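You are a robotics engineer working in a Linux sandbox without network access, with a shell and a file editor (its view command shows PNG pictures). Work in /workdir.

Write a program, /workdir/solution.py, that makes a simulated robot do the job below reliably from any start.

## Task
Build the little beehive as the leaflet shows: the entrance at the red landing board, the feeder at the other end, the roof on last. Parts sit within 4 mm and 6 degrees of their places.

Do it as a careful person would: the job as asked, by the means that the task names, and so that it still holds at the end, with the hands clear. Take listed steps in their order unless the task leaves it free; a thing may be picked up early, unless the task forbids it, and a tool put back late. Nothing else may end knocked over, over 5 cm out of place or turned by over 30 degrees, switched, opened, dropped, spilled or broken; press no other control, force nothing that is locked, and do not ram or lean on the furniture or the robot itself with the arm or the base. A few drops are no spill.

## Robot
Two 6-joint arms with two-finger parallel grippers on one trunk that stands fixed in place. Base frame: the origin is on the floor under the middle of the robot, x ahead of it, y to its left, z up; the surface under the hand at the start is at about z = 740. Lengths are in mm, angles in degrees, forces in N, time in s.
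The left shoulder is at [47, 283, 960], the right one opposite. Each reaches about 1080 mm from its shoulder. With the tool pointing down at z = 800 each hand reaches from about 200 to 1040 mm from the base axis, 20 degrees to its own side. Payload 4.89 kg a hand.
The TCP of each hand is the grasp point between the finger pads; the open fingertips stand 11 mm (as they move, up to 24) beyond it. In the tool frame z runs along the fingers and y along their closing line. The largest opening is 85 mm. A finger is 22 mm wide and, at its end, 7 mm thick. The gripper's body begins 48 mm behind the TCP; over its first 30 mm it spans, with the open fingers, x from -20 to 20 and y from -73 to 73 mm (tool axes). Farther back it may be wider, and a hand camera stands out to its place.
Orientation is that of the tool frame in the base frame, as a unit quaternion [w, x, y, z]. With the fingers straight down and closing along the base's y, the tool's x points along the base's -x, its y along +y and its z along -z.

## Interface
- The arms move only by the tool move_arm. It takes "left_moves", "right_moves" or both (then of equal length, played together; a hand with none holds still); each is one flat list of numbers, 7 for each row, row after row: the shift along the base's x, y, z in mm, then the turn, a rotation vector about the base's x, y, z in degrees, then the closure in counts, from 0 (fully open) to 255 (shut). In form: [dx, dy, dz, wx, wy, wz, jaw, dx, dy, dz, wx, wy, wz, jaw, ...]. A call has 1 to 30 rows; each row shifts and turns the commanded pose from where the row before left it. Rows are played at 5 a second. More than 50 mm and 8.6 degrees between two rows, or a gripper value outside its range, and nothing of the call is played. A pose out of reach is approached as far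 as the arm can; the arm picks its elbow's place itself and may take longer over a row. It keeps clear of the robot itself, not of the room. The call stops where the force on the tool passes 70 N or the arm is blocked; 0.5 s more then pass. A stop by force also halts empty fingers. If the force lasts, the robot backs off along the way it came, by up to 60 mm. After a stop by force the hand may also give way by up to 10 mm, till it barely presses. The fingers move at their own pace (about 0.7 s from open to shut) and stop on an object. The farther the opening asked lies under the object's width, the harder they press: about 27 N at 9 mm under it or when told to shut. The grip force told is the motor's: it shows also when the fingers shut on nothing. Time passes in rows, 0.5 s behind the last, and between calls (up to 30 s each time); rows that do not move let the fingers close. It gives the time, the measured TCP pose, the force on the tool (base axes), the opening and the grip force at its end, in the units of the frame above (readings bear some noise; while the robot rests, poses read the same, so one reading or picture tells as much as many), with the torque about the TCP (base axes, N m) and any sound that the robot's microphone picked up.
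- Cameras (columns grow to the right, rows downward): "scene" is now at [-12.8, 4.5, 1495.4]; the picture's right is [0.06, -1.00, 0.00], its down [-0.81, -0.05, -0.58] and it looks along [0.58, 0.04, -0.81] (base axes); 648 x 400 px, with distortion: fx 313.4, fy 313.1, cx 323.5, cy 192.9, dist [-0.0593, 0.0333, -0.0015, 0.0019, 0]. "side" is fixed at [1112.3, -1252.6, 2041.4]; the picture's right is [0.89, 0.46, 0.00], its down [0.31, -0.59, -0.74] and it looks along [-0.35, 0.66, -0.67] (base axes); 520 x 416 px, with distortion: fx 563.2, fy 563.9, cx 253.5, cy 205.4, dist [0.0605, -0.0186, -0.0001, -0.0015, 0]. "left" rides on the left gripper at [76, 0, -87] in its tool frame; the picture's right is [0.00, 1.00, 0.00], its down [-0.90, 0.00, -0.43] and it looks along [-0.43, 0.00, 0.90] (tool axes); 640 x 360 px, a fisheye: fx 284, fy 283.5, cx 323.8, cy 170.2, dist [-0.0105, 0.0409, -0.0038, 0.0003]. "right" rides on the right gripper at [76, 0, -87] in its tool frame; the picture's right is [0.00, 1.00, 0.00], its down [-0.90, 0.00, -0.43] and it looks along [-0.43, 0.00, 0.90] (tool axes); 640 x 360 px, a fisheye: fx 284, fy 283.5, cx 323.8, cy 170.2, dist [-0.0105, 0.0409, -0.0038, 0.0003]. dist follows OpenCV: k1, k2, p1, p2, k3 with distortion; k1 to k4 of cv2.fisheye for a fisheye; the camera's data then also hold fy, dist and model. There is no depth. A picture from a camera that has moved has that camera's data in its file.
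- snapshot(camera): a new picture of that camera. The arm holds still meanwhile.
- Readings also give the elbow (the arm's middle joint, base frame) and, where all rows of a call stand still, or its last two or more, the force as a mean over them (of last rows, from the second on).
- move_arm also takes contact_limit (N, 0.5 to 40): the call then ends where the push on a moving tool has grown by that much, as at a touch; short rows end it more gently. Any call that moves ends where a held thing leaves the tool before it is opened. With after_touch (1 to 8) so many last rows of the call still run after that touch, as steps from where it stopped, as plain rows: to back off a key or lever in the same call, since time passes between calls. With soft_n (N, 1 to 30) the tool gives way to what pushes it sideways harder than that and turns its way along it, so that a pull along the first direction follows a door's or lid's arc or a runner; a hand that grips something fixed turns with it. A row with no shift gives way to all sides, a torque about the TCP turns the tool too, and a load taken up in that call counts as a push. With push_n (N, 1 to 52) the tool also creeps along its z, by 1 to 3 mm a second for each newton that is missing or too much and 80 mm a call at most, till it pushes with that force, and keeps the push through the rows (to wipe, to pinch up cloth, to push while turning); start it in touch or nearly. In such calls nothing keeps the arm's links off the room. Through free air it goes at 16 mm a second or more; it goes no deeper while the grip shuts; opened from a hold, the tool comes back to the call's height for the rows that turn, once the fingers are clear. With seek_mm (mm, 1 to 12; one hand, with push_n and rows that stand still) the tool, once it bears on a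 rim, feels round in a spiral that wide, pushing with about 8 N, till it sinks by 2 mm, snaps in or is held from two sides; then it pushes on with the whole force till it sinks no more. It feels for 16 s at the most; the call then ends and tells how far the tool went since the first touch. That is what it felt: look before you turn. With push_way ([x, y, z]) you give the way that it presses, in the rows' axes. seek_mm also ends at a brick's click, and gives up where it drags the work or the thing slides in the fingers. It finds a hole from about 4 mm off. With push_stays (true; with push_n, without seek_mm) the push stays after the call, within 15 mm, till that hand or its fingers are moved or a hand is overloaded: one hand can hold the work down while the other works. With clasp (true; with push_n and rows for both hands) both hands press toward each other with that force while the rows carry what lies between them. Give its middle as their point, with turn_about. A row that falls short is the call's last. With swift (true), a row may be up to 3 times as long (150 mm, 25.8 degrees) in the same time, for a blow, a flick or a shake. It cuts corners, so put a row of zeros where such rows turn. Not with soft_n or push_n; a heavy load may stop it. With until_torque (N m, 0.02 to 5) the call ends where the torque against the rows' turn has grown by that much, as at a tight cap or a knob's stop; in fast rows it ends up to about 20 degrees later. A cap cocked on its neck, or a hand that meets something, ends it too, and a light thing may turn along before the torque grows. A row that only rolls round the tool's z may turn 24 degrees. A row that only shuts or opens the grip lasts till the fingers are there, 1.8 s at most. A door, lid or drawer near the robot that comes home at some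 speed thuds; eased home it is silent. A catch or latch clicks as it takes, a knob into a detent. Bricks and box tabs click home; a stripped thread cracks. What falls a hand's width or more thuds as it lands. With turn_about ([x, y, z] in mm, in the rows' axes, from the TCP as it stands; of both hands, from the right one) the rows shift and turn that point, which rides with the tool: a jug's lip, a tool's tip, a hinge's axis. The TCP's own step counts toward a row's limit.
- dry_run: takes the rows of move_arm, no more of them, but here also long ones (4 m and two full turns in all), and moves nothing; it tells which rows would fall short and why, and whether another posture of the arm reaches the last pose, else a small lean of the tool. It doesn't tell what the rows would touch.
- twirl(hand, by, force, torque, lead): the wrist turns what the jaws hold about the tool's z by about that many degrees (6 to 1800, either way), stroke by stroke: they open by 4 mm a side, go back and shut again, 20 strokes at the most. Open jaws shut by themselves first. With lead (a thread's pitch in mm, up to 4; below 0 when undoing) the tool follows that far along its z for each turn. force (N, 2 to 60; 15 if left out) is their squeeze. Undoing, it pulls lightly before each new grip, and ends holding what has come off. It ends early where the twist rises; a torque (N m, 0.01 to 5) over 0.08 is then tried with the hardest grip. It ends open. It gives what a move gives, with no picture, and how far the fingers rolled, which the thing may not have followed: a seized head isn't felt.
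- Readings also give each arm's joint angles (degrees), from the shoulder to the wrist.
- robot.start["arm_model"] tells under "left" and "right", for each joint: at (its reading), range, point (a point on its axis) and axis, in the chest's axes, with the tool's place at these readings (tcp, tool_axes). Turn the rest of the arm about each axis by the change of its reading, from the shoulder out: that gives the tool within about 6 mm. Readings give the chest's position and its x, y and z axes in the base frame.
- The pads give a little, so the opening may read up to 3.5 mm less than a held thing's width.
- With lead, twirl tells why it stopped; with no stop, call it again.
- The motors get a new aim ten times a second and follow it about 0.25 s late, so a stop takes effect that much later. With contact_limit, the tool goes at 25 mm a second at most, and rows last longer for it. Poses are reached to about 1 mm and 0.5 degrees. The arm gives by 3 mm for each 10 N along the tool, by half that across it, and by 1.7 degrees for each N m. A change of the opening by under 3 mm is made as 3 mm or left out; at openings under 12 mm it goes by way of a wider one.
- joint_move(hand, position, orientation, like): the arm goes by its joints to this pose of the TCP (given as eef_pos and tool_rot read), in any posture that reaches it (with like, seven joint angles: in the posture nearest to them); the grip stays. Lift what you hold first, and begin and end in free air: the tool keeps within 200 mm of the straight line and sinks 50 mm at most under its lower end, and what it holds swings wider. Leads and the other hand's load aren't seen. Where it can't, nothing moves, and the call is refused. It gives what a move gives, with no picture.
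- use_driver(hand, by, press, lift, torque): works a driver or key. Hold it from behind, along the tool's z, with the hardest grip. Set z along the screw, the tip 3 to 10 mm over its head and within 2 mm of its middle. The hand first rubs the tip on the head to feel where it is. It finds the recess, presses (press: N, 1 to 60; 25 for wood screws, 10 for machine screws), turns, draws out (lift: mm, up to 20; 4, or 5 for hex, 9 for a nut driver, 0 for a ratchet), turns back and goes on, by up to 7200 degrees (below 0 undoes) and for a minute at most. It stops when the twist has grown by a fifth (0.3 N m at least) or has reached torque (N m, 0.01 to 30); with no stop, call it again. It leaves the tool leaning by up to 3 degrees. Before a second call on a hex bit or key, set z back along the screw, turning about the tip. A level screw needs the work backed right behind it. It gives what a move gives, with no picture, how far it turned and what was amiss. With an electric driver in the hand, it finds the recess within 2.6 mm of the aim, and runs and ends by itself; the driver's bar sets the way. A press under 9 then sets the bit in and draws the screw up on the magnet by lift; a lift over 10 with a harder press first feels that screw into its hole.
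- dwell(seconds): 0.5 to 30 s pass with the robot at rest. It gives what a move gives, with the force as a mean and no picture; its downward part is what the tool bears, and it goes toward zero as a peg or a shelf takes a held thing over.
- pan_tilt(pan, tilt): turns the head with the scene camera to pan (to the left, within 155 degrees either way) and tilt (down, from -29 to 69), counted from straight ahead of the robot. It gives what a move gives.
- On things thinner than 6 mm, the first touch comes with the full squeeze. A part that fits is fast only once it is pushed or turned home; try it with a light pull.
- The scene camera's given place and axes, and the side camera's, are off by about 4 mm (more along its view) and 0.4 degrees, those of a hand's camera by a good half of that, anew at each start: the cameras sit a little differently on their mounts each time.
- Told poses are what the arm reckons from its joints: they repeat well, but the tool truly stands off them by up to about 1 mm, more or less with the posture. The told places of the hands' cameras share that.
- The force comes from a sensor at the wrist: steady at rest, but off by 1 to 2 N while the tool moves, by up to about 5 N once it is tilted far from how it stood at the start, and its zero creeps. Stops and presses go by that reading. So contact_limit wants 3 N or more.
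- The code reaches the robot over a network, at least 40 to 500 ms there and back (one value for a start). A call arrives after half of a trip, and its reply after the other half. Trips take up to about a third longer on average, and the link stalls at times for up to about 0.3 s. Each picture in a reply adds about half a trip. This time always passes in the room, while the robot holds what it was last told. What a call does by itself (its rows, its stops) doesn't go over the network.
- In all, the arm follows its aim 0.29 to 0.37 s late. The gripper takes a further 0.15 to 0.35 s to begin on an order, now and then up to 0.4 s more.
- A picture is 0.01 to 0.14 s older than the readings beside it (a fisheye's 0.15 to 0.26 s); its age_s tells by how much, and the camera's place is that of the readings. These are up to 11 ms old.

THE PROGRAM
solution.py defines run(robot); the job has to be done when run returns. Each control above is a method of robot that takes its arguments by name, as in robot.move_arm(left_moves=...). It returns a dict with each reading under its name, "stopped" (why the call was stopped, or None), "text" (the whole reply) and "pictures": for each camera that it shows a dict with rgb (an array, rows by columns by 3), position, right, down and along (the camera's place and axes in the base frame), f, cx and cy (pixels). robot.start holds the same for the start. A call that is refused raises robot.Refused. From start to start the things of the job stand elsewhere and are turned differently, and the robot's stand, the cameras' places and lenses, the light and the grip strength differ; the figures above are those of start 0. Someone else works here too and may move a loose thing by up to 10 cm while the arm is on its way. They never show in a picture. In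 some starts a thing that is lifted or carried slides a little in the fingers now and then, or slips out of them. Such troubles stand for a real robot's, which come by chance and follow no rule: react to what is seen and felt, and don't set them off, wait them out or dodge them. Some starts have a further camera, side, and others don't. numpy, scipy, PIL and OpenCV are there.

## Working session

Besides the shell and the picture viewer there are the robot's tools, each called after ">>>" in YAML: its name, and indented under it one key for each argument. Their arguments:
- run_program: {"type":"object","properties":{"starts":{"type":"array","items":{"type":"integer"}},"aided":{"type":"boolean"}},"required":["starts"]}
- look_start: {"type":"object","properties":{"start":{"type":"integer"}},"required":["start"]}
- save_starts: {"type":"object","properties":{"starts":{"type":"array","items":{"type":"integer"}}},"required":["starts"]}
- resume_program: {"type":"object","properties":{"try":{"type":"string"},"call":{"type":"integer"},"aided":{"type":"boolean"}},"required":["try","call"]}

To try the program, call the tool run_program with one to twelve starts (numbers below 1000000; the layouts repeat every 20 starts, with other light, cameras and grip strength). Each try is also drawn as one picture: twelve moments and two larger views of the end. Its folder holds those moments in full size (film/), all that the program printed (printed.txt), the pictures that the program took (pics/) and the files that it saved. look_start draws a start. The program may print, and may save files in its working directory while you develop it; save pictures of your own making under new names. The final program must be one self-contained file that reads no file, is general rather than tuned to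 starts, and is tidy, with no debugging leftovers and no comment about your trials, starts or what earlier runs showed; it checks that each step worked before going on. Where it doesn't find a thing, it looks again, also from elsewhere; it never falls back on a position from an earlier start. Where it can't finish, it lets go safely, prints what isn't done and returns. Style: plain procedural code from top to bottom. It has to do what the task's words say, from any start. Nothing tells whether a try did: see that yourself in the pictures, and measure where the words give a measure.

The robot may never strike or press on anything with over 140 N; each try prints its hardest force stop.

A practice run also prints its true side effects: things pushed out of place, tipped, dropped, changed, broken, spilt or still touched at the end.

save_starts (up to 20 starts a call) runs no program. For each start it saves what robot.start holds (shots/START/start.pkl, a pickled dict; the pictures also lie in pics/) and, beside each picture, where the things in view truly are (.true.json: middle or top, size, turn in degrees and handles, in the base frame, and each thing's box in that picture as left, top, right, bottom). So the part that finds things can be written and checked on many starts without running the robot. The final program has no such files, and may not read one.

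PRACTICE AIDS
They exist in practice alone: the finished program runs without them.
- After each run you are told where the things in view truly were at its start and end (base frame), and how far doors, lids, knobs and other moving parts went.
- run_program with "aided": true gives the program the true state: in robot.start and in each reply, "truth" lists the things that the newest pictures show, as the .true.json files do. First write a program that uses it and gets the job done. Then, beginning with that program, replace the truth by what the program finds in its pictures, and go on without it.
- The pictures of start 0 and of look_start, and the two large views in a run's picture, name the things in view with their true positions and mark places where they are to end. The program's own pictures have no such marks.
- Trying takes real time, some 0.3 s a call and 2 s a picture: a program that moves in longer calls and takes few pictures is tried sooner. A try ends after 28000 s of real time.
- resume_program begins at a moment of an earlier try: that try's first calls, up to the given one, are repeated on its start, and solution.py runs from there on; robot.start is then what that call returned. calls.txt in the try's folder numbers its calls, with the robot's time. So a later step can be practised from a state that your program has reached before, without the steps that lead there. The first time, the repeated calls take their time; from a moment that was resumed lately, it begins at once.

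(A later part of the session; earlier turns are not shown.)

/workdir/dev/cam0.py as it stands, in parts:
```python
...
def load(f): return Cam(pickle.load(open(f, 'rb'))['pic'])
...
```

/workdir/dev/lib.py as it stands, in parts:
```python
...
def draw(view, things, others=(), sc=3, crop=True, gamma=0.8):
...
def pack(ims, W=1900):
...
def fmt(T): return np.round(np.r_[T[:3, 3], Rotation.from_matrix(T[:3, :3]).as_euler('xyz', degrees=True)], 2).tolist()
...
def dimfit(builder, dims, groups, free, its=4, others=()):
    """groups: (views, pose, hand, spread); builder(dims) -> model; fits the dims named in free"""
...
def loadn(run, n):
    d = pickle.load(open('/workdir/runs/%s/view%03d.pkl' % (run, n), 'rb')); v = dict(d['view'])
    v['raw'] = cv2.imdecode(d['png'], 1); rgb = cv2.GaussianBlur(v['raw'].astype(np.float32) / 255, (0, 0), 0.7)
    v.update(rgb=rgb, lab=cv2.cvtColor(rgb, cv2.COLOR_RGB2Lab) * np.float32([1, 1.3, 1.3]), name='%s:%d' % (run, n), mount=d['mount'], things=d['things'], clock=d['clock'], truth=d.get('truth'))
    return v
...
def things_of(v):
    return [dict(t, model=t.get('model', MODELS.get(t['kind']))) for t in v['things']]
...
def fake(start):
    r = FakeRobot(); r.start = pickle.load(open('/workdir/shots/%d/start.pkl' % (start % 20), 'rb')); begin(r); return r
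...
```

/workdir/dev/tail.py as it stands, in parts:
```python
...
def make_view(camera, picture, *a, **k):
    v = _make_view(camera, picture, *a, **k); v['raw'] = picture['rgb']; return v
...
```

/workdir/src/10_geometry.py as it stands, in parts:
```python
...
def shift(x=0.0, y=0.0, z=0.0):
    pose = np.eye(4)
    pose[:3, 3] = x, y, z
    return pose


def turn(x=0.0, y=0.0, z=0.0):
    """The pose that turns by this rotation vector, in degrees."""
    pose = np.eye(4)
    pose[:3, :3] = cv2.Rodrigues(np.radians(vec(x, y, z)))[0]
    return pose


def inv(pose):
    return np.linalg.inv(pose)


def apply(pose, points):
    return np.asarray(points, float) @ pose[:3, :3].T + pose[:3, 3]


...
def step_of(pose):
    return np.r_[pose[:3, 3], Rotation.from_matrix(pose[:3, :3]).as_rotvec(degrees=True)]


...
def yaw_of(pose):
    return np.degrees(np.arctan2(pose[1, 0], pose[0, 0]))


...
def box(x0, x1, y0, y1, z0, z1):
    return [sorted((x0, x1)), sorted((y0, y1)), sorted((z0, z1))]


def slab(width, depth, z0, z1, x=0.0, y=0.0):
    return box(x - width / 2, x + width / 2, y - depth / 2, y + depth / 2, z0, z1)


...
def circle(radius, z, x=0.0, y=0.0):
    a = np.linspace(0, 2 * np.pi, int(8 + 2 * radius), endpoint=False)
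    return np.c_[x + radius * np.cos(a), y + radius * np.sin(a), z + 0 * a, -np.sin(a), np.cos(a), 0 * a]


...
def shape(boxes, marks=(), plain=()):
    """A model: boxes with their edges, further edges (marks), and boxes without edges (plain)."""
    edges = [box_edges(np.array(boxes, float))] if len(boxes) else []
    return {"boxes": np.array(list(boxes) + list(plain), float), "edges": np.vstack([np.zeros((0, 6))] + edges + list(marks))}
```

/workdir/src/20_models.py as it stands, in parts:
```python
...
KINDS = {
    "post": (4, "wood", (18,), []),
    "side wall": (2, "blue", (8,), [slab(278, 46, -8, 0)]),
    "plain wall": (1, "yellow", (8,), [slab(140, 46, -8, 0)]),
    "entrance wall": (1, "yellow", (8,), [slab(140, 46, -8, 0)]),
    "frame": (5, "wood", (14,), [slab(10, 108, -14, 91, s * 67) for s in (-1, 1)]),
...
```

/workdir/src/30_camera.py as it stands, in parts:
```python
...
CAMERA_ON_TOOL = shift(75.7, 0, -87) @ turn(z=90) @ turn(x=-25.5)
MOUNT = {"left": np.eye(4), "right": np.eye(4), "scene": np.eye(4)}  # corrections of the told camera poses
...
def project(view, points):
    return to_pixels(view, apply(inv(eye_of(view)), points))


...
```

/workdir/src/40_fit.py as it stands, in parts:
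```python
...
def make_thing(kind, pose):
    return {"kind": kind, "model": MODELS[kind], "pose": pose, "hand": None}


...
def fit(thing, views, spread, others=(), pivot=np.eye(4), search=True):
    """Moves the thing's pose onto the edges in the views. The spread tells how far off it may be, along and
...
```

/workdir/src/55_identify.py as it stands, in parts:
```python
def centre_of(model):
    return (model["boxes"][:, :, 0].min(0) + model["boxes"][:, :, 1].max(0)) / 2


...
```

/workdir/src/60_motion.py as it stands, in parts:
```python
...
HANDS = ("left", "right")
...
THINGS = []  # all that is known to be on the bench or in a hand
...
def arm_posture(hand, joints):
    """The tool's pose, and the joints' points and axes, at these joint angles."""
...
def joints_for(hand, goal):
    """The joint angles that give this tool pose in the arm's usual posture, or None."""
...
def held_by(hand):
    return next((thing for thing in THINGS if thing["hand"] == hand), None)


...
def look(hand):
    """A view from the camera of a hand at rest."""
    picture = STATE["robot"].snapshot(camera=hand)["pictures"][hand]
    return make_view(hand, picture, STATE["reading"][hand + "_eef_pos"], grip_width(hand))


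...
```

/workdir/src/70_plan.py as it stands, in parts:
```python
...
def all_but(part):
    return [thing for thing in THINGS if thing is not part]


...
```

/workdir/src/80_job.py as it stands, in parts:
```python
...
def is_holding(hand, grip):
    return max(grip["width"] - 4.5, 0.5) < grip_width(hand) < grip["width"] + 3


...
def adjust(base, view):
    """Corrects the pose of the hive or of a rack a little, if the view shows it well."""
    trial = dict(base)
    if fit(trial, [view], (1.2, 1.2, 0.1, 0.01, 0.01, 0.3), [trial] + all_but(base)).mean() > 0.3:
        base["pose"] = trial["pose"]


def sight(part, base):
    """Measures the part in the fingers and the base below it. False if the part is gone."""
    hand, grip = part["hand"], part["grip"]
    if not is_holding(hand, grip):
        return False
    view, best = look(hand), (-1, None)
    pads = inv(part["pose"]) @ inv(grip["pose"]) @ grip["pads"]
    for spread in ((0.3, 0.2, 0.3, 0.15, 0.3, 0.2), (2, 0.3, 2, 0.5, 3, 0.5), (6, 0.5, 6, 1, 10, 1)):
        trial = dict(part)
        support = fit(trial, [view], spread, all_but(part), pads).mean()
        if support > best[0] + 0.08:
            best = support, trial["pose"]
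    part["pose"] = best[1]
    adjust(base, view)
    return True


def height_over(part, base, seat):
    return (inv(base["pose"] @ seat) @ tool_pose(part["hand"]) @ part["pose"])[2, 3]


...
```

View /workdir/v/a.png

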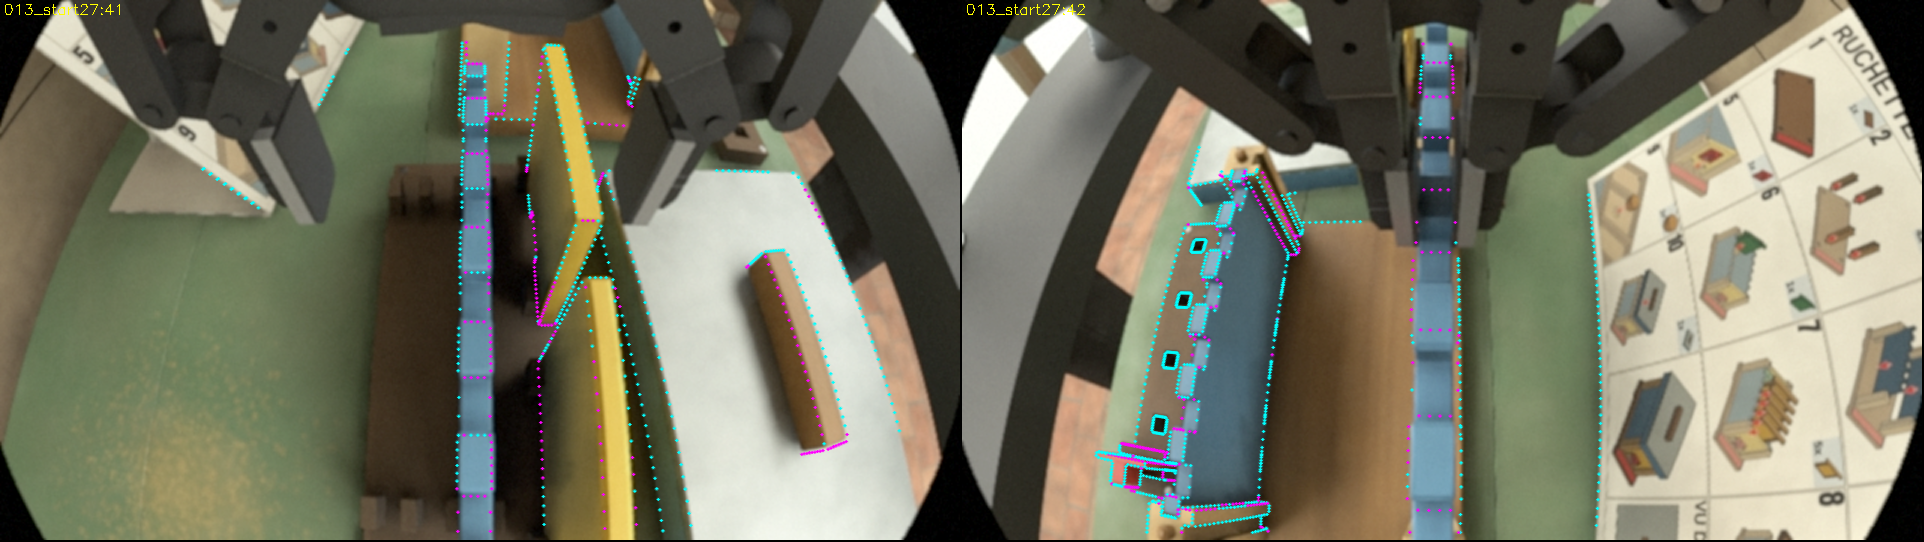

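```bash
cd /workdir; python - <<'E'
import glob,pickle,json
seen={}
for f in sorted(glob.glob('runs/013_start1[68]/view*.pkl')):
    d=pickle.load(open(f,'rb'))
    for t in d['truth'] or []: seen.setdefault(t['name'],(f,t))
for f in glob.glob('shots/*/pics/*.true.json')+glob.glob('shots/*/*.true.json'):
    j=json.load(open(f)); j=j if isinstance(j,list) else j.get('things',[])
    for t in j: seen.setdefault(t.get('name'),(f,t))
for k,v in seen.items(): print(k,{a:b for a,b in v[1].items() if a in('centre','size','middle','foot_top_z')})
E
for r in 011_start9 013_start17 013_start18; do echo $r; awk '/> fit_part \(cork/{p=1} /> fit_part \(roof/{p=0} p' runs/$r/log.txt | grep 'fit cork\|cl10\|height' | cut -c1-170 | head -9; done
```

```text
grooved post {'centre': [370.0, 130.0, 810.0], 'size': [28.0, 28.0, 135.0], 'foot_top_z': [742.0, 877.0]}
notched side wall {'centre': [652.0, 318.0, 803.0], 'size': [219.0, 10.0, 110.0], 'foot_top_z': [748.0, 858.0]}
plain end wall {'centre': [568.0, 388.0, 803.0], 'size': [117.0, 10.0, 110.0], 'foot_top_z': [748.0, 858.0]}
entrance wall {'centre': [563.0, 248.0, 803.0], 'size': [117.0, 20.0, 110.0], 'foot_top_z': [748.0, 858.0]}
entrance slide {'centre': [370.0, -86.0, 781.0], 'size': [50.0, 22.0, 46.0], 'foot_top_z': [757.0, 804.0]}
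syrup feeder {'centre': [602.0, -225.0, 799.0], 'size': [24.0, 144.0, 94.0], 'foot_top_z': [752.0, 846.0]}
comb frame {'centre': [602.0, -261.0, 800.0], 'size': [16.0, 144.0, 92.0], 'foot_top_z': [754.0, 846.0]}
crown board {'centre': [403.0, -330.0, 752.0], 'size': [264.0, 162.0, 24.0], 'foot_top_z': [740.0, 764.0]}
011_start9
 824.7    fit cork  d [0.29, -0.31, -0.09, 0.0, -0.0, 0.0] sup 0.60 n 65 [486.4, -200.0, 738.3, -0.2, 0.0, 80.0]
 838.7      fit cork right d [0.16, 0.13, 0.12, 0.0, 0.02, -0.0] sup 0.29 n 51 [0.0, 0.1, 34.8, -180.0, -0.0, 90.0]
 838.7      fit cork right d [0.1, 0.2, 0.27, -0.0, 0.34, -0.0] sup 0.32 n 52 [0.1, 0.2, 34.9, -179.7, 0.0, 90.0]
 838.7      fit cork right d [-1.08, 0.41, 3.41, -0.03, -8.24, -0.01] sup 0.33 n 51 [-3.7, 0.4, 37.9, 171.8, 0.0, 90.0]
 841.6      fit cork right d [-0.02, 0.12, -0.02, 0.01, 0.02, 0.0] sup 0.28 n 52 [0.0, 0.3, 34.8, -180.0, -0.0, 90.0]
 841.6      fit cork right d [-0.8, 0.24, 1.96, 0.04, 1.67, 0.0] sup 0.33 n 54 [-0.2, 0.4, 36.7, -178.3, -0.0, 90.0]
 841.6      fit cork right d [-1.11, 0.3, 2.55, 0.09, 1.61, 0.0] sup 0.34 n 54 [-0.6, 0.4, 37.3, -178.4, -0.1, 90.0]
 848.0     . 359 r 15 cl10 [634.6, 11.0, 908.5] err [0.4, -0.0, 5.1] [0.2, -0.2, -0.0] F [-0.7, -1.0, 8.6] [0.06, 0.04, 0.03] w 37.1 27.0 
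 848.0     height 2.08
013_start17
 946.8    fit cork  d [-0.19, -0.44, -0.04, 0.0, -0.0, 0.0] sup 0.63 n 63 [340.6, -274.7, 739.1, -0.1, 0.0, 120.0]
 963.1      fit cork right d [0.02, 0.09, -0.03, 0.0, -0.03, 0.0] sup 0.34 n 57 [0.3, 0.1, 34.7, 180.0, -0.0, 60.0]
 963.1      fit cork right d [0.08, 0.14, -0.12, 0.02, -0.25, 0.0] sup 0.34 n 56 [0.3, 0.1, 34.6, 179.8, -0.1, 60.0]
 963.1      fit cork right d [0.05, 0.2, -0.07, 0.11, -0.34, 0.0] sup 0.34 n 57 [0.2, 0.2, 34.7, 179.8, -0.3, 60.0]
 966.8      fit cork right d [0.03, 0.09, -0.0, -0.0, -0.01, 0.0] sup 0.38 n 57 [0.3, 0.2, 34.7, 180.0, -0.0, 60.0]
 966.8      fit cork right d [0.15, 0.13, -0.18, -0.03, 0.03, 0.0] sup 0.38 n 57 [0.5, 0.2, 34.5, 180.0, 0.0, 60.0]
 966.8      fit cork right d [0.2, 0.15, -0.28, -0.14, 0.04, 0.0] sup 0.38 n 57 [0.5, 0.3, 34.4, 179.9, 0.1, 60.0]
 974.0     . 372 r 15 cl10 [486.7, -90.2, 910.6] err [0.4, -0.2, 5.4] [0.1, 0.2, 0.1] F [0.5, -0.5, -0.1] [0.04, 0.01, 0.0] w 38.1 26.0 STOP row 15 (right hand):  row's l
 974.0     height 2.41
013_start18
 796.0    fit cork  d [-0.28, -0.03, -0.09, 0.0, -0.0, 0.0] sup 0.58 n 68 [378.3, -223.7, 738.9, 0.0, 0.2, -170.0]
 809.7      fit cork right d [-0.04, 0.16, -0.03, 0.01, -0.01, 0.0] sup 0.34 n 58 [0.2, 0.2, 34.3, -180.0, -0.0, 0.0]
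 809.7      fit cork right d [-0.05, 0.25, -0.03, 0.07, -0.18, 0.0] sup 0.34 n 59 [0.1, 0.2, 34.3, -179.9, -0.2, 0.0]
 809.7      fit cork right d [-0.04, 0.31, -0.02, 0.22, -0.3, 0.0] sup 0.35 n 59 [0.1, 0.2, 34.3, -179.8, -0.3, 0.0]
 812.5      fit cork right d [0.01, 0.09, 0.03, 0.01, 0.02, 0.0] sup 0.35 n 59 [0.2, 0.2, 34.3, -180.0, 0.0, 0.0]
 812.5      fit cork right d [-0.05, 0.12, 0.17, 0.13, 0.12, 0.0] sup 0.35 n 59 [0.2, 0.2, 34.4, -179.9, 0.1, 0.0]
 812.5      fit cork right d [-0.1, 0.13, 0.25, 0.32, 0.06, 0.0] sup 0.35 n 59 [0.1, 0.2, 34.5, -179.7, 0.1, 0.0]
 818.9     . 365 r 17 cl10 [533.6, -39.4, 907.4] err [-0.1, 0.4, 3.2] [0.2, -0.2, -0.1] F [-1.3, 0.3, 7.0] [-0.19, -0.06, 0.0] w 38.0 29.0 
 818.9     height 0.16
```

```bash
cd /workdir; awk '/> fit_part \(cork/{p=1} /> fit_part \(roof/{p=0} p' runs/013_start18/log.txt | grep LOOK | cut -c1-30; python - <<'E'
exec(open('/workdir/dev/lib.py').read())
ims=[]
for n in (83,85,86,88):
    v=loadn('013_start18',n); MOUNT.update(v['mount']); th=things_of(v)
    c=[t for t in th if t['kind']=='cork']
    if n==88: c=[make_thing('cork',[t for t in th if t['kind']=='floor'][0]['pose']@shift(z=109.5))]
    ims.append(draw(v,c,[t for t in th if t['kind']!='floor'],sc=4))
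cv2.imwrite('v/a.png',pack(ims,1900))
E
```

```text
 796.0    LOOK 83 right 
 809.7      LOOK 84 right TRUE
 812.5      LOOK 85 right TRUE
 825.3     LOOK 86 right 
```

View /workdir/v/a.png

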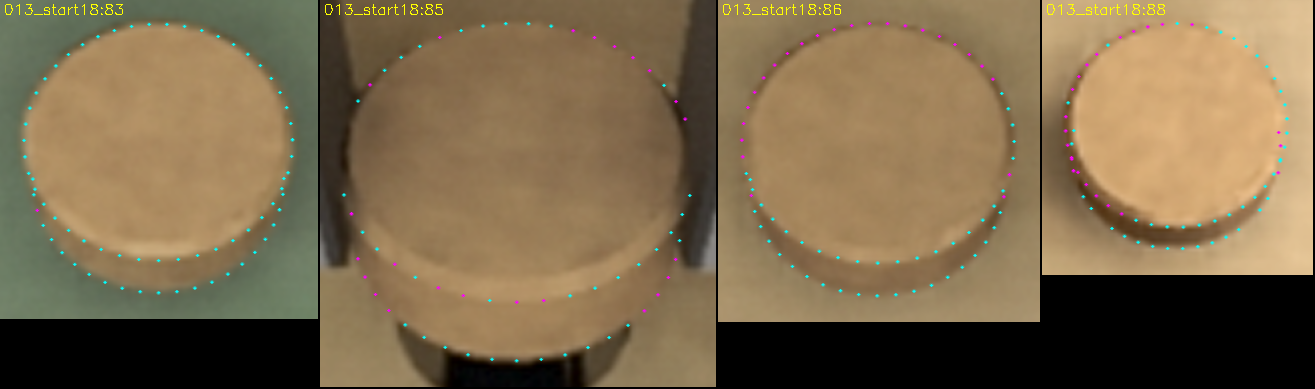

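```bash
cd /workdir; python - <<'E'
exec(open('/workdir/dev/lib.py').read())
r=fake(13)
for h in HANDS:
    m=r.start['arm_model'][h]; print(h,np.round(m['at'],1),np.round(m['point'],0).tolist(),np.round(m['axis'],2).tolist(),m['range'])
ims=[]
v=loadn('013_start13',102); 
import json
d=json.load(open('runs/015_start13/pics/461_left.json')); print(d)
for f in ('464_left','470_left'):
    d=json.load(open('runs/015_start13/pics/%s.json'%f)); d['rgb']=cv2.imread('runs/015_start13/pics/%s.png'%f)[:,:,::-1]
    for k in ('f','fx'):
        if k in d: d['f']=d[k]
    w=make_view('scene',d); w['raw']=d['rgb']; w['fisheye']=True
    tool=w['told']@inv(CAMERA_ON_TOOL); j=joints_for('left',tool); _,p,a=arm_posture('left',j); print(j,p[:2],a[1])
    H=shift(*p[0]); H[2,3]=p[1][2]; H[:3,:3]=np.c_[np.cross((0,0,1),a[1]),(0,0,1),a[1]]
    im=cv2.resize(w['raw'][:,:,::-1],None,fx=1.4,fy=1.4)
    for z,c in ((140,(0,255,0)),(200,(0,0,255)),(-140,(255,0,0)),(-200,(255,0,255))):
        for q in project(w,apply(H,circle(60,z)[:,:3])): cv2.circle(im,(int(q[0]*1.4),int(q[1]*1.4)),1,c,-1)
    ims.append(im[::-1,::-1])
v=loadn('013_start18',88); MOUNT.update(v['mount']); th=things_of(v)
for t in th:
    if t['kind']=='rack' and t['model']['boxes'][0,0,1]>60: print(fmt(t['pose']),t['model']['boxes'][0].tolist())
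v=loadn('013_start18',89); MOUNT.update(v['mount'])
ims.append(draw(v,[dict(t,model=shape([slab(t['model']['boxes'][0,0,1]*2,46,-8,25)])) for t in th if t['kind']=='rack' and t['model']['boxes'][0,0,1]>60],[],sc=3))
cv2.imwrite('v/a.png',pack(ims,1900))
E
```

```text
left [ -7.4  -8.2   0.  105.1  97.   90.1  -7.5] [[60.0, 420.0, 0.0], [78.0, 283.0, 0.0], [78.0, 283.0, 0.0], [1.0, 405.0, 421.0], [387.0, 456.0, 373.0], [403.0, 330.0, 373.0], [502.0, 343.0, 273.0]] [[0.0, 0.0, -1.0], [-0.13, 0.99, 0.0], [0.0, 0.0, 0.0], [-0.13, 0.99, 0.0], [0.13, -0.99, 0.0], [0.99, 0.13, 0.0], [-0.0, -0.0, 1.0]] [[-170.0, 170.0], [-95.0, 112.0], [0.0, 0.0], [2.0, 164.0], [-66.0, 273.0], [-170.0, 170.0], [-175.0, 175.0]]
right [ 19.8  14.2   0.   96.7 110.9  90.   19.8] [[60.0, -420.0, 0.0], [13.0, -290.0, 0.0], [13.0, -290.0, 0.0], [156.0, -378.0, 412.0], [500.0, -254.0, 272.0], [457.0, -135.0, 272.0], [551.0, -101.0, 172.0]] [[0.0, 0.0, 1.0], [-0.34, 0.94, 0.0], [0.0, 0.0, 0.0], [-0.34, 0.94, 0.0], [0.34, -0.94, 0.0], [-0.94, -0.34, 0.0], [0.0, 0.0, -1.0]] [[-170.0, 170.0], [-95.0, 112.0], [0.0, 0.0], [2.0, 164.0], [-66.0, 273.0], [-170.0, 170.0], [-175.0, 175.0]]
{'position': [312.4, 368.0, 933.1], 'right': [-0.9999, 0.0137, -0.0052], 'down': [0.0125, 0.9822, 0.1872], 'along': [0.0076, 0.1872, -0.9823], 'f': 284.0, 'cx': 323.8, 'cy': 170.2, 'fy': 283.5, 'dist': [-0.0105, 0.0409, -0.0038, 0.0003], 'model': 'fisheye', 'age_s': 0.189}
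[-44.8  -39.37   0.   136.97  88.47  78.86  44.02] [[ 59.8  420.   960.  ]
 [157.02 322.11 960.  ]] [-0.7   0.71  0.  ]
[-15.31 -28.57   0.   133.   100.43  76.67  73.57] [[ 59.8  420.   960.  ]
 [ 96.24 286.93 960.  ]] [-0.26  0.96  0.  ]
[651.34, 267.82, 746.95, 0.0, 0.0, 89.95] [[-139.0, 139.0], [-23.0, 23.0], [-8.0, 0.0]]
[610.21, 268.17, 746.97, 0.0, 0.0, 89.89] [[-139.0, 139.0], [-23.0, 23.0], [-8.0, 0.0]]
[568.26, 337.75, 746.77, 0.0, 0.0, 90.21] [[-70.0, 70.0], [-23.0, 23.0], [-8.0, 0.0]]
[567.64, 197.75, 748.67, 0.0, 0.0, -89.96] [[-70.0, 70.0], [-23.0, 23.0], [-8.0, 0.0]]
```

View /workdir/v/a.png

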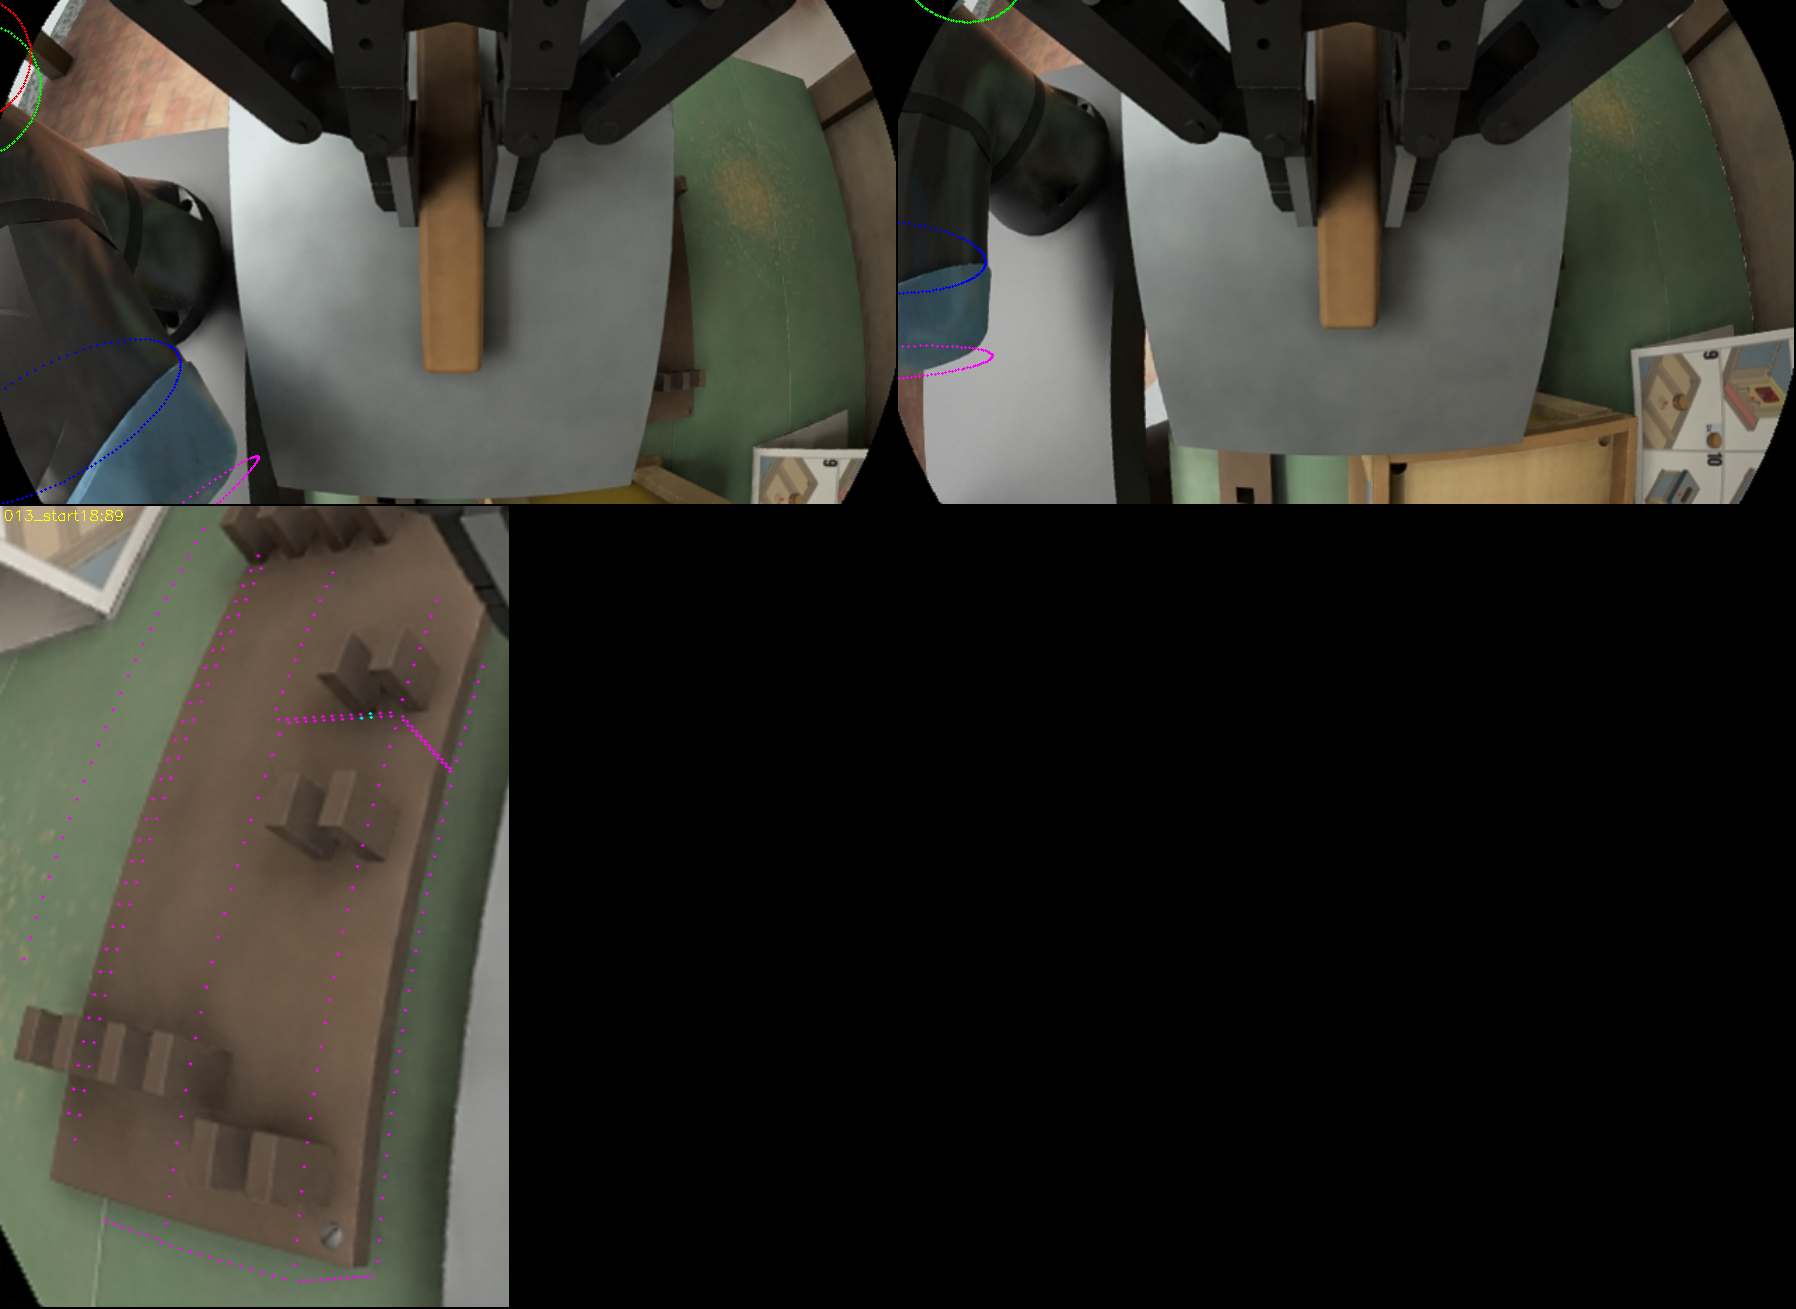

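```bash
cd /workdir; nproc; cat > dev/t24.py <<'E'
import os; os.environ['OMP_NUM_THREADS']=os.environ['OPENBLAS_NUM_THREADS']='1'
exec(open('/workdir/dev/lib.py').read())
import re,time
cv2.setNumThreads(1)
def cases(run):
    L=open('/workdir/runs/%s/log.txt'%run).read().split('\n'); first=False
    for l in L:
        if '< take True' in l: first=True
        m=re.search(r'LOOK (\d+) \w+ TRUE',l)
        if m and first: first=False; yield run,int(m[1])
def one(c):
    v=loadn(*c); MOUNT.update(v['mount']); THINGS[:]=things_of(v); part=held_by(v['camera']); out=[]
    p0=part['pose'].copy(); res=[]
    for s in (0,5,12):
        part['pose']=inv(v['tool'])@shift(z=s)@v['tool']@p0
        if s and part['grip']['depth']<s+3: res.append(None); continue
        pads0=part['grip']; t=time.time(); sup=measure_held(part,v); t=time.time()-t
        P=v['tool']@part['pose']; res.append((P,sup,t))
    P=res[0][0]; cc=apply(P,centre_of(part['model'])); tr=min(v['truth'],key=lambda t:np.linalg.norm(cc-t['centre']))
    off=tr['centre']-cc if part['kind'] not in('cork','roof') else np.zeros(3)
    return c,part['kind'],off,step_of(P@inv(v['tool']@p0)@shift(*(v['tool']@p0)[:3,3]))[:3]-(v['tool']@p0)[:3,3],np.linalg.norm(step_of(inv(p0)@inv(v['tool'])@P)[3:]),res[0][1],[None if r is None else np.abs(step_of(inv(P)@r[0])).max() for r in res[1:]],res[0][2]
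if __name__=='__main__':
    from multiprocessing import Pool
    cs=[c for r in sys.argv[1:] for c in cases(r)]
    R=Pool().map(one,cs); pickle.dump(R,open('/tmp/t24.pkl','wb'))
    for k in KINDS:
        rs=[r for r in R if r[1]==k]
        if rs: print(k,len(rs),'rms off',np.sqrt(np.mean([r[2]**2 for r in rs],0)),'sup min %.2f med %.2f'%(min(r[5] for r in rs),np.median([r[5] for r in rs])),'t %.2f'%np.mean([r[7] for r in rs]),'bad5',sum((r[6][0] or 0)>2 for r in rs),'bad12',sum((r[6][1] or 0)>2 for r in rs))
    for r in R:
        if np.linalg.norm(r[2][:2])>2 or abs(r[2][2])>2.8 or r[4]>1.5 or any((x or 0)>2 for x in r[6]): print(r[0],r[1],'off',r[2].round(1),'moved',r[3].round(1),'turn %.1f sup %.2f'%(r[4],r[5]),[x and round(float(x),1) for x in r[6]])
E
python - <<'E'
import re
p='/workdir/src/80_job.py'; s=open(p).read()
a=s.index('def sight('); b=s.index('def height_over')
s=s[:a]+'''def best_fit(thing, poses, view, spread, pivot):
    """The support and the pose of the best among the fits that begin at these poses."""
    trials = [dict(thing, pose=pose) for pose in poses]
    supports = [fit(trial, [view], spread, all_but(thing), pivot).mean() for trial in trials]
    return max(supports), trials[np.argmax(supports)]["pose"]


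def measure_held(part, view):
    """Measures the part in the fingers. It lies as it was gripped, unless the view clearly shows that it has slid
    down or swung about the pads."""
    pads = view["tool"] @ inv(part["grip"]["pose"]) @ part["grip"]["pads"]
    pads = inv(view["tool"]) @ shift(*pads[:3, 3]) @ turn(z=yaw_of(pads @ turn(z=90)) - 90)
    pivot = inv(part["pose"]) @ pads
    support, pose = best_fit(part, [part["pose"]], view, (0.3, 0.3, 0.4, 0.15, 0.3, 0.2), pivot)
    slid = [pads @ shift(z=-way) @ inv(pivot) for way in np.arange(3, part["grip"]["depth"] - 1, 4)]
    slid_support, slid_pose = best_fit(part, slid, view, (0.3, 0.3, 1.2, 0.15, 0.4, 0.2), pivot)
    if slid_support > support + 0.07:
        support, pose = slid_support, slid_pose
    if support < 0.3:
        swung = [pads @ turn(y=angle) @ inv(pivot) for angle in range(-36, 37, 4)]
        swung_support, swung_pose = best_fit(part, swung, view, (1.5, 0.4, 3, 0.4, 1.5, 0.4), pivot)
        if swung_support > support + 0.15:
            support, pose = swung_support, swung_pose
    part["pose"] = pose
    return support


def sight(part, base):
    """Measures the part in the fingers and the base below it. False if the part is gone."""
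    if not is_holding(part["hand"], part["grip"]):
        return False
    view = look(part["hand"])
    measure_held(part, view)
    adjust(base, view)
    return True


'''+s[b:]
open(p,'w').write(s)
E
time python dev/t24.py 013_start{13,15,16,17,18,20,22,23,27,29,31,34}
```

```text
2
post 48 rms off [0.6  0.6  0.71] sup min 0.33 med 0.49 t 0.15 bad5 0 bad12 1
side wall 25 rms off [0.59 0.59 1.28] sup min 0.46 med 0.56 t 0.16 bad5 0 bad12 1
plain wall 12 rms off [0.64 0.61 1.81] sup min 0.57 med 0.66 t 0.09 bad5 0 bad12 0
entrance wall 25 rms off [0.79 0.68 0.75] sup min 0.45 med 0.60 t 0.13 bad5 0 bad12 0
frame 55 rms off [0.5  0.55 0.75] sup min 0.58 med 0.68 t 0.05 bad5 0 bad12 0
feeder 11 rms off [0.8  0.37 2.14] sup min 0.28 med 0.37 t 0.18 bad5 10 bad12 3
crown board 11 rms off [0.41 0.61 0.86] sup min 0.55 med 0.62 t 0.12 bad5 1 bad12 0
roof 7 rms off [0. 0. 0.] sup min 0.44 med 0.56 t 0.08 bad5 0 bad12 0
cork 9 rms off [0. 0. 0.] sup min 0.32 med 0.37 t 0.04 bad5 0 bad12 0
slide 13 rms off [0.39 1.43 1.26] sup min 0.31 med 0.37 t 0.06 bad5 6 bad12 1
('013_start13', 59) slide off [-0.2 -1.1  0.5] moved [-0.2  0.5  0.4] turn 0.3 sup 0.35 [3.5, 0.6]
('013_start13', 63) feeder off [ 0.4 -0.7  1. ] moved [-0.7 -0.5 -0.3] turn 0.3 sup 0.38 [5.5, 1.7]
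('013_start15', 61) entrance wall off [-1.8 -1.4  1.7] moved [-0.7  0.3  0.2] turn 0.4 sup 0.56 [1.1, 1.0]
('013_start15', 73) slide off [ 0.  -2.   0.1] moved [-0.1  0.6  0.4] turn 0.4 sup 0.37 [3.8, 0.4]
('013_start15', 77) feeder off [-0.2 -0.2 -0. ] moved [-0.6 -0.7 -0.3] turn 0.4 sup 0.40 [5.2, 0.2]
('013_start17', 55) slide off [-0.  -0.1 -0.8] moved [-0.2  0.6  0.5] turn 0.4 sup 0.34 [2.7, 1.0]
('013_start17', 59) feeder off [-0.2 -0.2  0.1] moved [-0.7 -0.5 -0.3] turn 0.3 sup 0.38 [5.2, 0.3]
('013_start18', 22) post off [-0.4  0.  -0.2] moved [ 0.3  0.  -0.2] turn 0.1 sup 0.40 [0.4, 12.6]
('013_start18', 53) slide off [-0.1  0.2 -0.4] moved [-0.1  0.6  0.5] turn 0.4 sup 0.31 [4.0, 1.7]
('013_start18', 57) feeder off [ 0.7  0.2 -0. ] moved [-0.8 -0.5 -0.4] turn 0.4 sup 0.30 [5.5, 1.2]
('013_start18', 81) crown board off [ 0.  -0.8  0.3] moved [-0.   0.8 -7.3] turn 1.0 sup 0.55 [2.3, None]
('013_start20', 57) feeder off [ 2.  -0.2 -0.8] moved [ 0.2 -0.2 -0.6] turn 0.2 sup 0.28 [5.8, 12.6]
('013_start22', 59) feeder off [-0.4  0.1  1. ] moved [0.7 0.1 0.3] turn 0.2 sup 0.48 [4.7, 1.1]
('013_start23', 52) slide off [-0.2 -0.4 -1.5] moved [-0.2  0.7  0.7] turn 0.4 sup 0.36 [3.5, 0.8]
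('013_start23', 57) feeder off [-0.6  0.3 -6.3] moved [-0.4 -0.3 -0.1] turn 0.5 sup 0.35 [7.1, 7.2]
('013_start27', 42) side wall off [ 0.8 -1.2  1.5] moved [ -0.3  -0.1 -15.6] turn 0.0 sup 0.52 [0.6, 3.9]
('013_start27', 70) slide off [-0.4 -1.6  0.5] moved [-0.2  0.6  0.5] turn 0.4 sup 0.37 [3.2, 0.6]
('013_start27', 74) feeder off [0.8 0.6 0.5] moved [-0.7 -0.8 -0.3] turn 0.4 sup 0.36 [5.3, 1.7]
('013_start29', 81) slide off [0.5 2.3 3.5] moved [ 0.   0.  -9.8] turn 0.1 sup 0.46 [0.4, 8.3]
('013_start31', 50) slide off [-0.5  2.9 -0.1] moved [ 0.1 -0.6 -0.8] turn 0.3 sup 0.33 [1.6, 0.7]
('013_start31', 54) feeder off [-0.6  0.  -0.2] moved [ 0.   0.1 -0.2] turn 0.1 sup 0.37 [4.8, 1.7]
('013_start34', 68) feeder off [ 1.  -0.   1.1] moved [-0.6 -0.6 -0.3] turn 0.4 sup 0.33 [5.2, 12.1]
real	0m35.770s
user	1m8.365s
sys	0m0.510s
```

```bash
cd /workdir; cat > dev/hv.py <<'E'
import sys
exec(open('/workdir/dev/lib.py').read())
ims=[]
for a in sys.argv[2:]:
    run,n=a.split(':'); v=loadn(run,int(n)); MOUNT.update(v['mount']); THINGS[:]=things_of(v); part=held_by(v['camera']); s=measure_held(part,v)
    v['name']+=' %.2f'%s; ims.append(draw(v,[part],THINGS,sc=float(sys.argv[1]),gamma=.6))
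cv2.imwrite('/workdir/v/a.png',pack(ims,1900))
E
python dev/hv.py 2.5 013_start18:57 013_start22:59 013_start34:68 013_start18:53 013_start13:59
```

```text
(no output)
```

View /workdir/v/a.png

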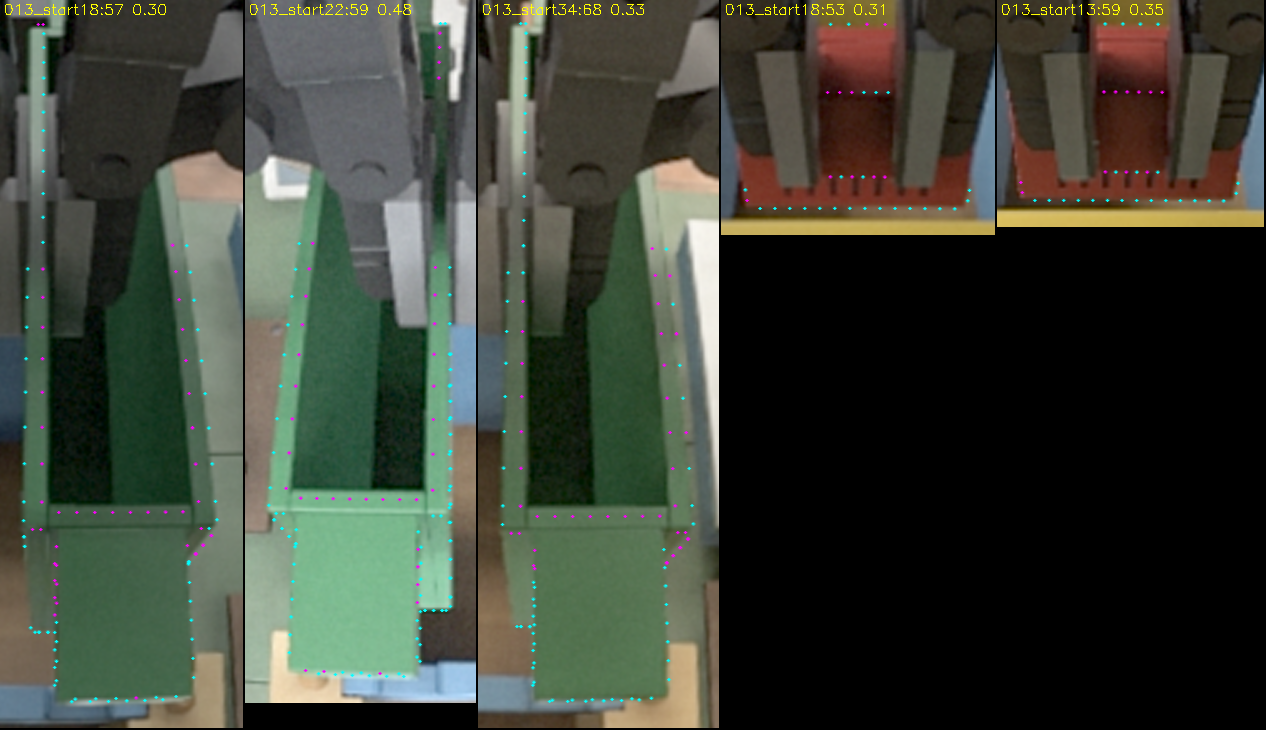

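```bash
cd /workdir; cat > dev/t25.py <<'E'
exec(open('/workdir/dev/t24.py').read().split('def one')[0])
def build(d):
    L,W,t=d['L'],d['W'],d['t']
    return shape([slab(L,t,0,94,0,s*(W-t)/2) for s in(-1,1)]+[slab(d['e'],W,0,94,s*(L-d['e'])/2) for s in(-1,1)]+[slab(L,W,0,2)]+[box(s*L/2,s*d['l'],-d['w']/2,d['w']/2,85,94) for s in(-1,1)])
groups=[]
for run in ['013_start%d'%i for i in (13,15,17,18,22,27,31,34)]:
    for c in cases(run):
        v=loadn(*c); THINGS[:]=things_of(v); p=held_by(v['camera'])
        if p['kind']=='feeder':
            v['told']=v['told']@v['mount'][v['camera']]; groups.append(([v],p['pose'],v['camera'],(.7,.7,.7,.3,.3,.3)))
        if p['kind']=='slide':
            w=loadn(c[0],c[1]-1); s=[t for t in things_of(w) if t['kind']=='slide'][0]; r=[t for t in things_of(w) if t['kind']=='post rack'][0]
            print(run,fmt(inv(r['pose'])@s['pose']),[(t['tilt'],apply(inv(r['pose']),t['centre']).round(1)) for t in w['truth'] if 'slide' in t['name']],[t['tilt'] for t in v['truth'] if 'slide' in t['name']])
dimfit(build,dict(L=103,W=24,t=2.9,e=2.9,l=72,w=16),groups,['L','W','t','e','l','w'])
E
python dev/t25.py | grep -v '  pose'; grep -h 'fit_part (slide' -A14 runs/013_start{13,15,18,20,22,31,34}/log.txt | grep 'fit slide  ' | cut -c1-150
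```

```text
013_start13 [0.24, 0.37, 0.68, 1.28, -0.9, 89.95] [(2, array([ 9.2, -0.6, 24.2]))] [1]
013_start15 [0.21, 0.3, 0.35, 1.21, -0.44, 90.1] [(2, array([ 9.9, -0.2, 23.5]))] [1]
013_start17 [0.23, 0.46, 0.68, 1.07, -0.59, 90.33] [(2, array([ 9.1, -0.4, 23.8]))] [2]
013_start18 [0.45, 0.04, 0.46, 1.02, -0.24, 90.05] [(2, array([ 9.1,  0.1, 23.7]))] [1]
013_start22 [-1.46, -2.35, 0.63, 0.39, -0.08, -90.2] [(4, array([-8.9, -1.6, 23.3]))] [0]
013_start27 [0.66, 0.21, 0.27, 0.48, -0.15, 90.37] [(2, array([ 9.2, -0.1, 24.3]))] [2]
013_start31 [-1.32, -2.02, 1.19, 0.39, 0.22, -89.93] [(4, array([-9.3, -2. , 22.9]))] [3]
013_start34 [1.2, 1.39, 0.89, 0.31, -0.15, 90.04] [(4, array([ 8.6,  0.7, 23.7]))] [3]
{'L': '101.46+-0.25', 'W': '23.79+-0.06', 't': '2.88+-0.04', 'e': '2.92+-0.06', 'l': '71.92+-0.13', 'w': '15.94+-0.05'}
 556.3    fit slide  d [0.13, 0.68, -0.12, 0.0, 0.01, -0.18] sup 0.68 n 90 [271.1, 23.6, 757.4, 1.3, -0.9, -0.2]
 746.1    fit slide  d [-0.47, 0.81, 0.03, 0.01, -0.01, -0.33] sup 0.70 n 89 [470.1, -75.5, 757.9, 1.2, -0.5, -0.3]
 595.1    fit slide  d [-0.06, 0.09, -0.28, 0.01, 0.02, 0.18] sup 0.60 n 90 [317.4, -175.5, 758.1, 0.4, -0.1, -179.8]
 494.5    fit slide  d [-0.64, -0.41, -0.14, 0.01, 0.01, 0.55] sup 0.59 n 91 [268.8, 24.5, 758.1, 0.4, 0.2, -179.2]
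 676.4    fit slide  d [-0.71, -0.18, -0.21, 0.01, -0.0, -0.07] sup 0.54 n 92 [471.0, -78.8, 758.0, 0.3, -0.2, -0.0]
```

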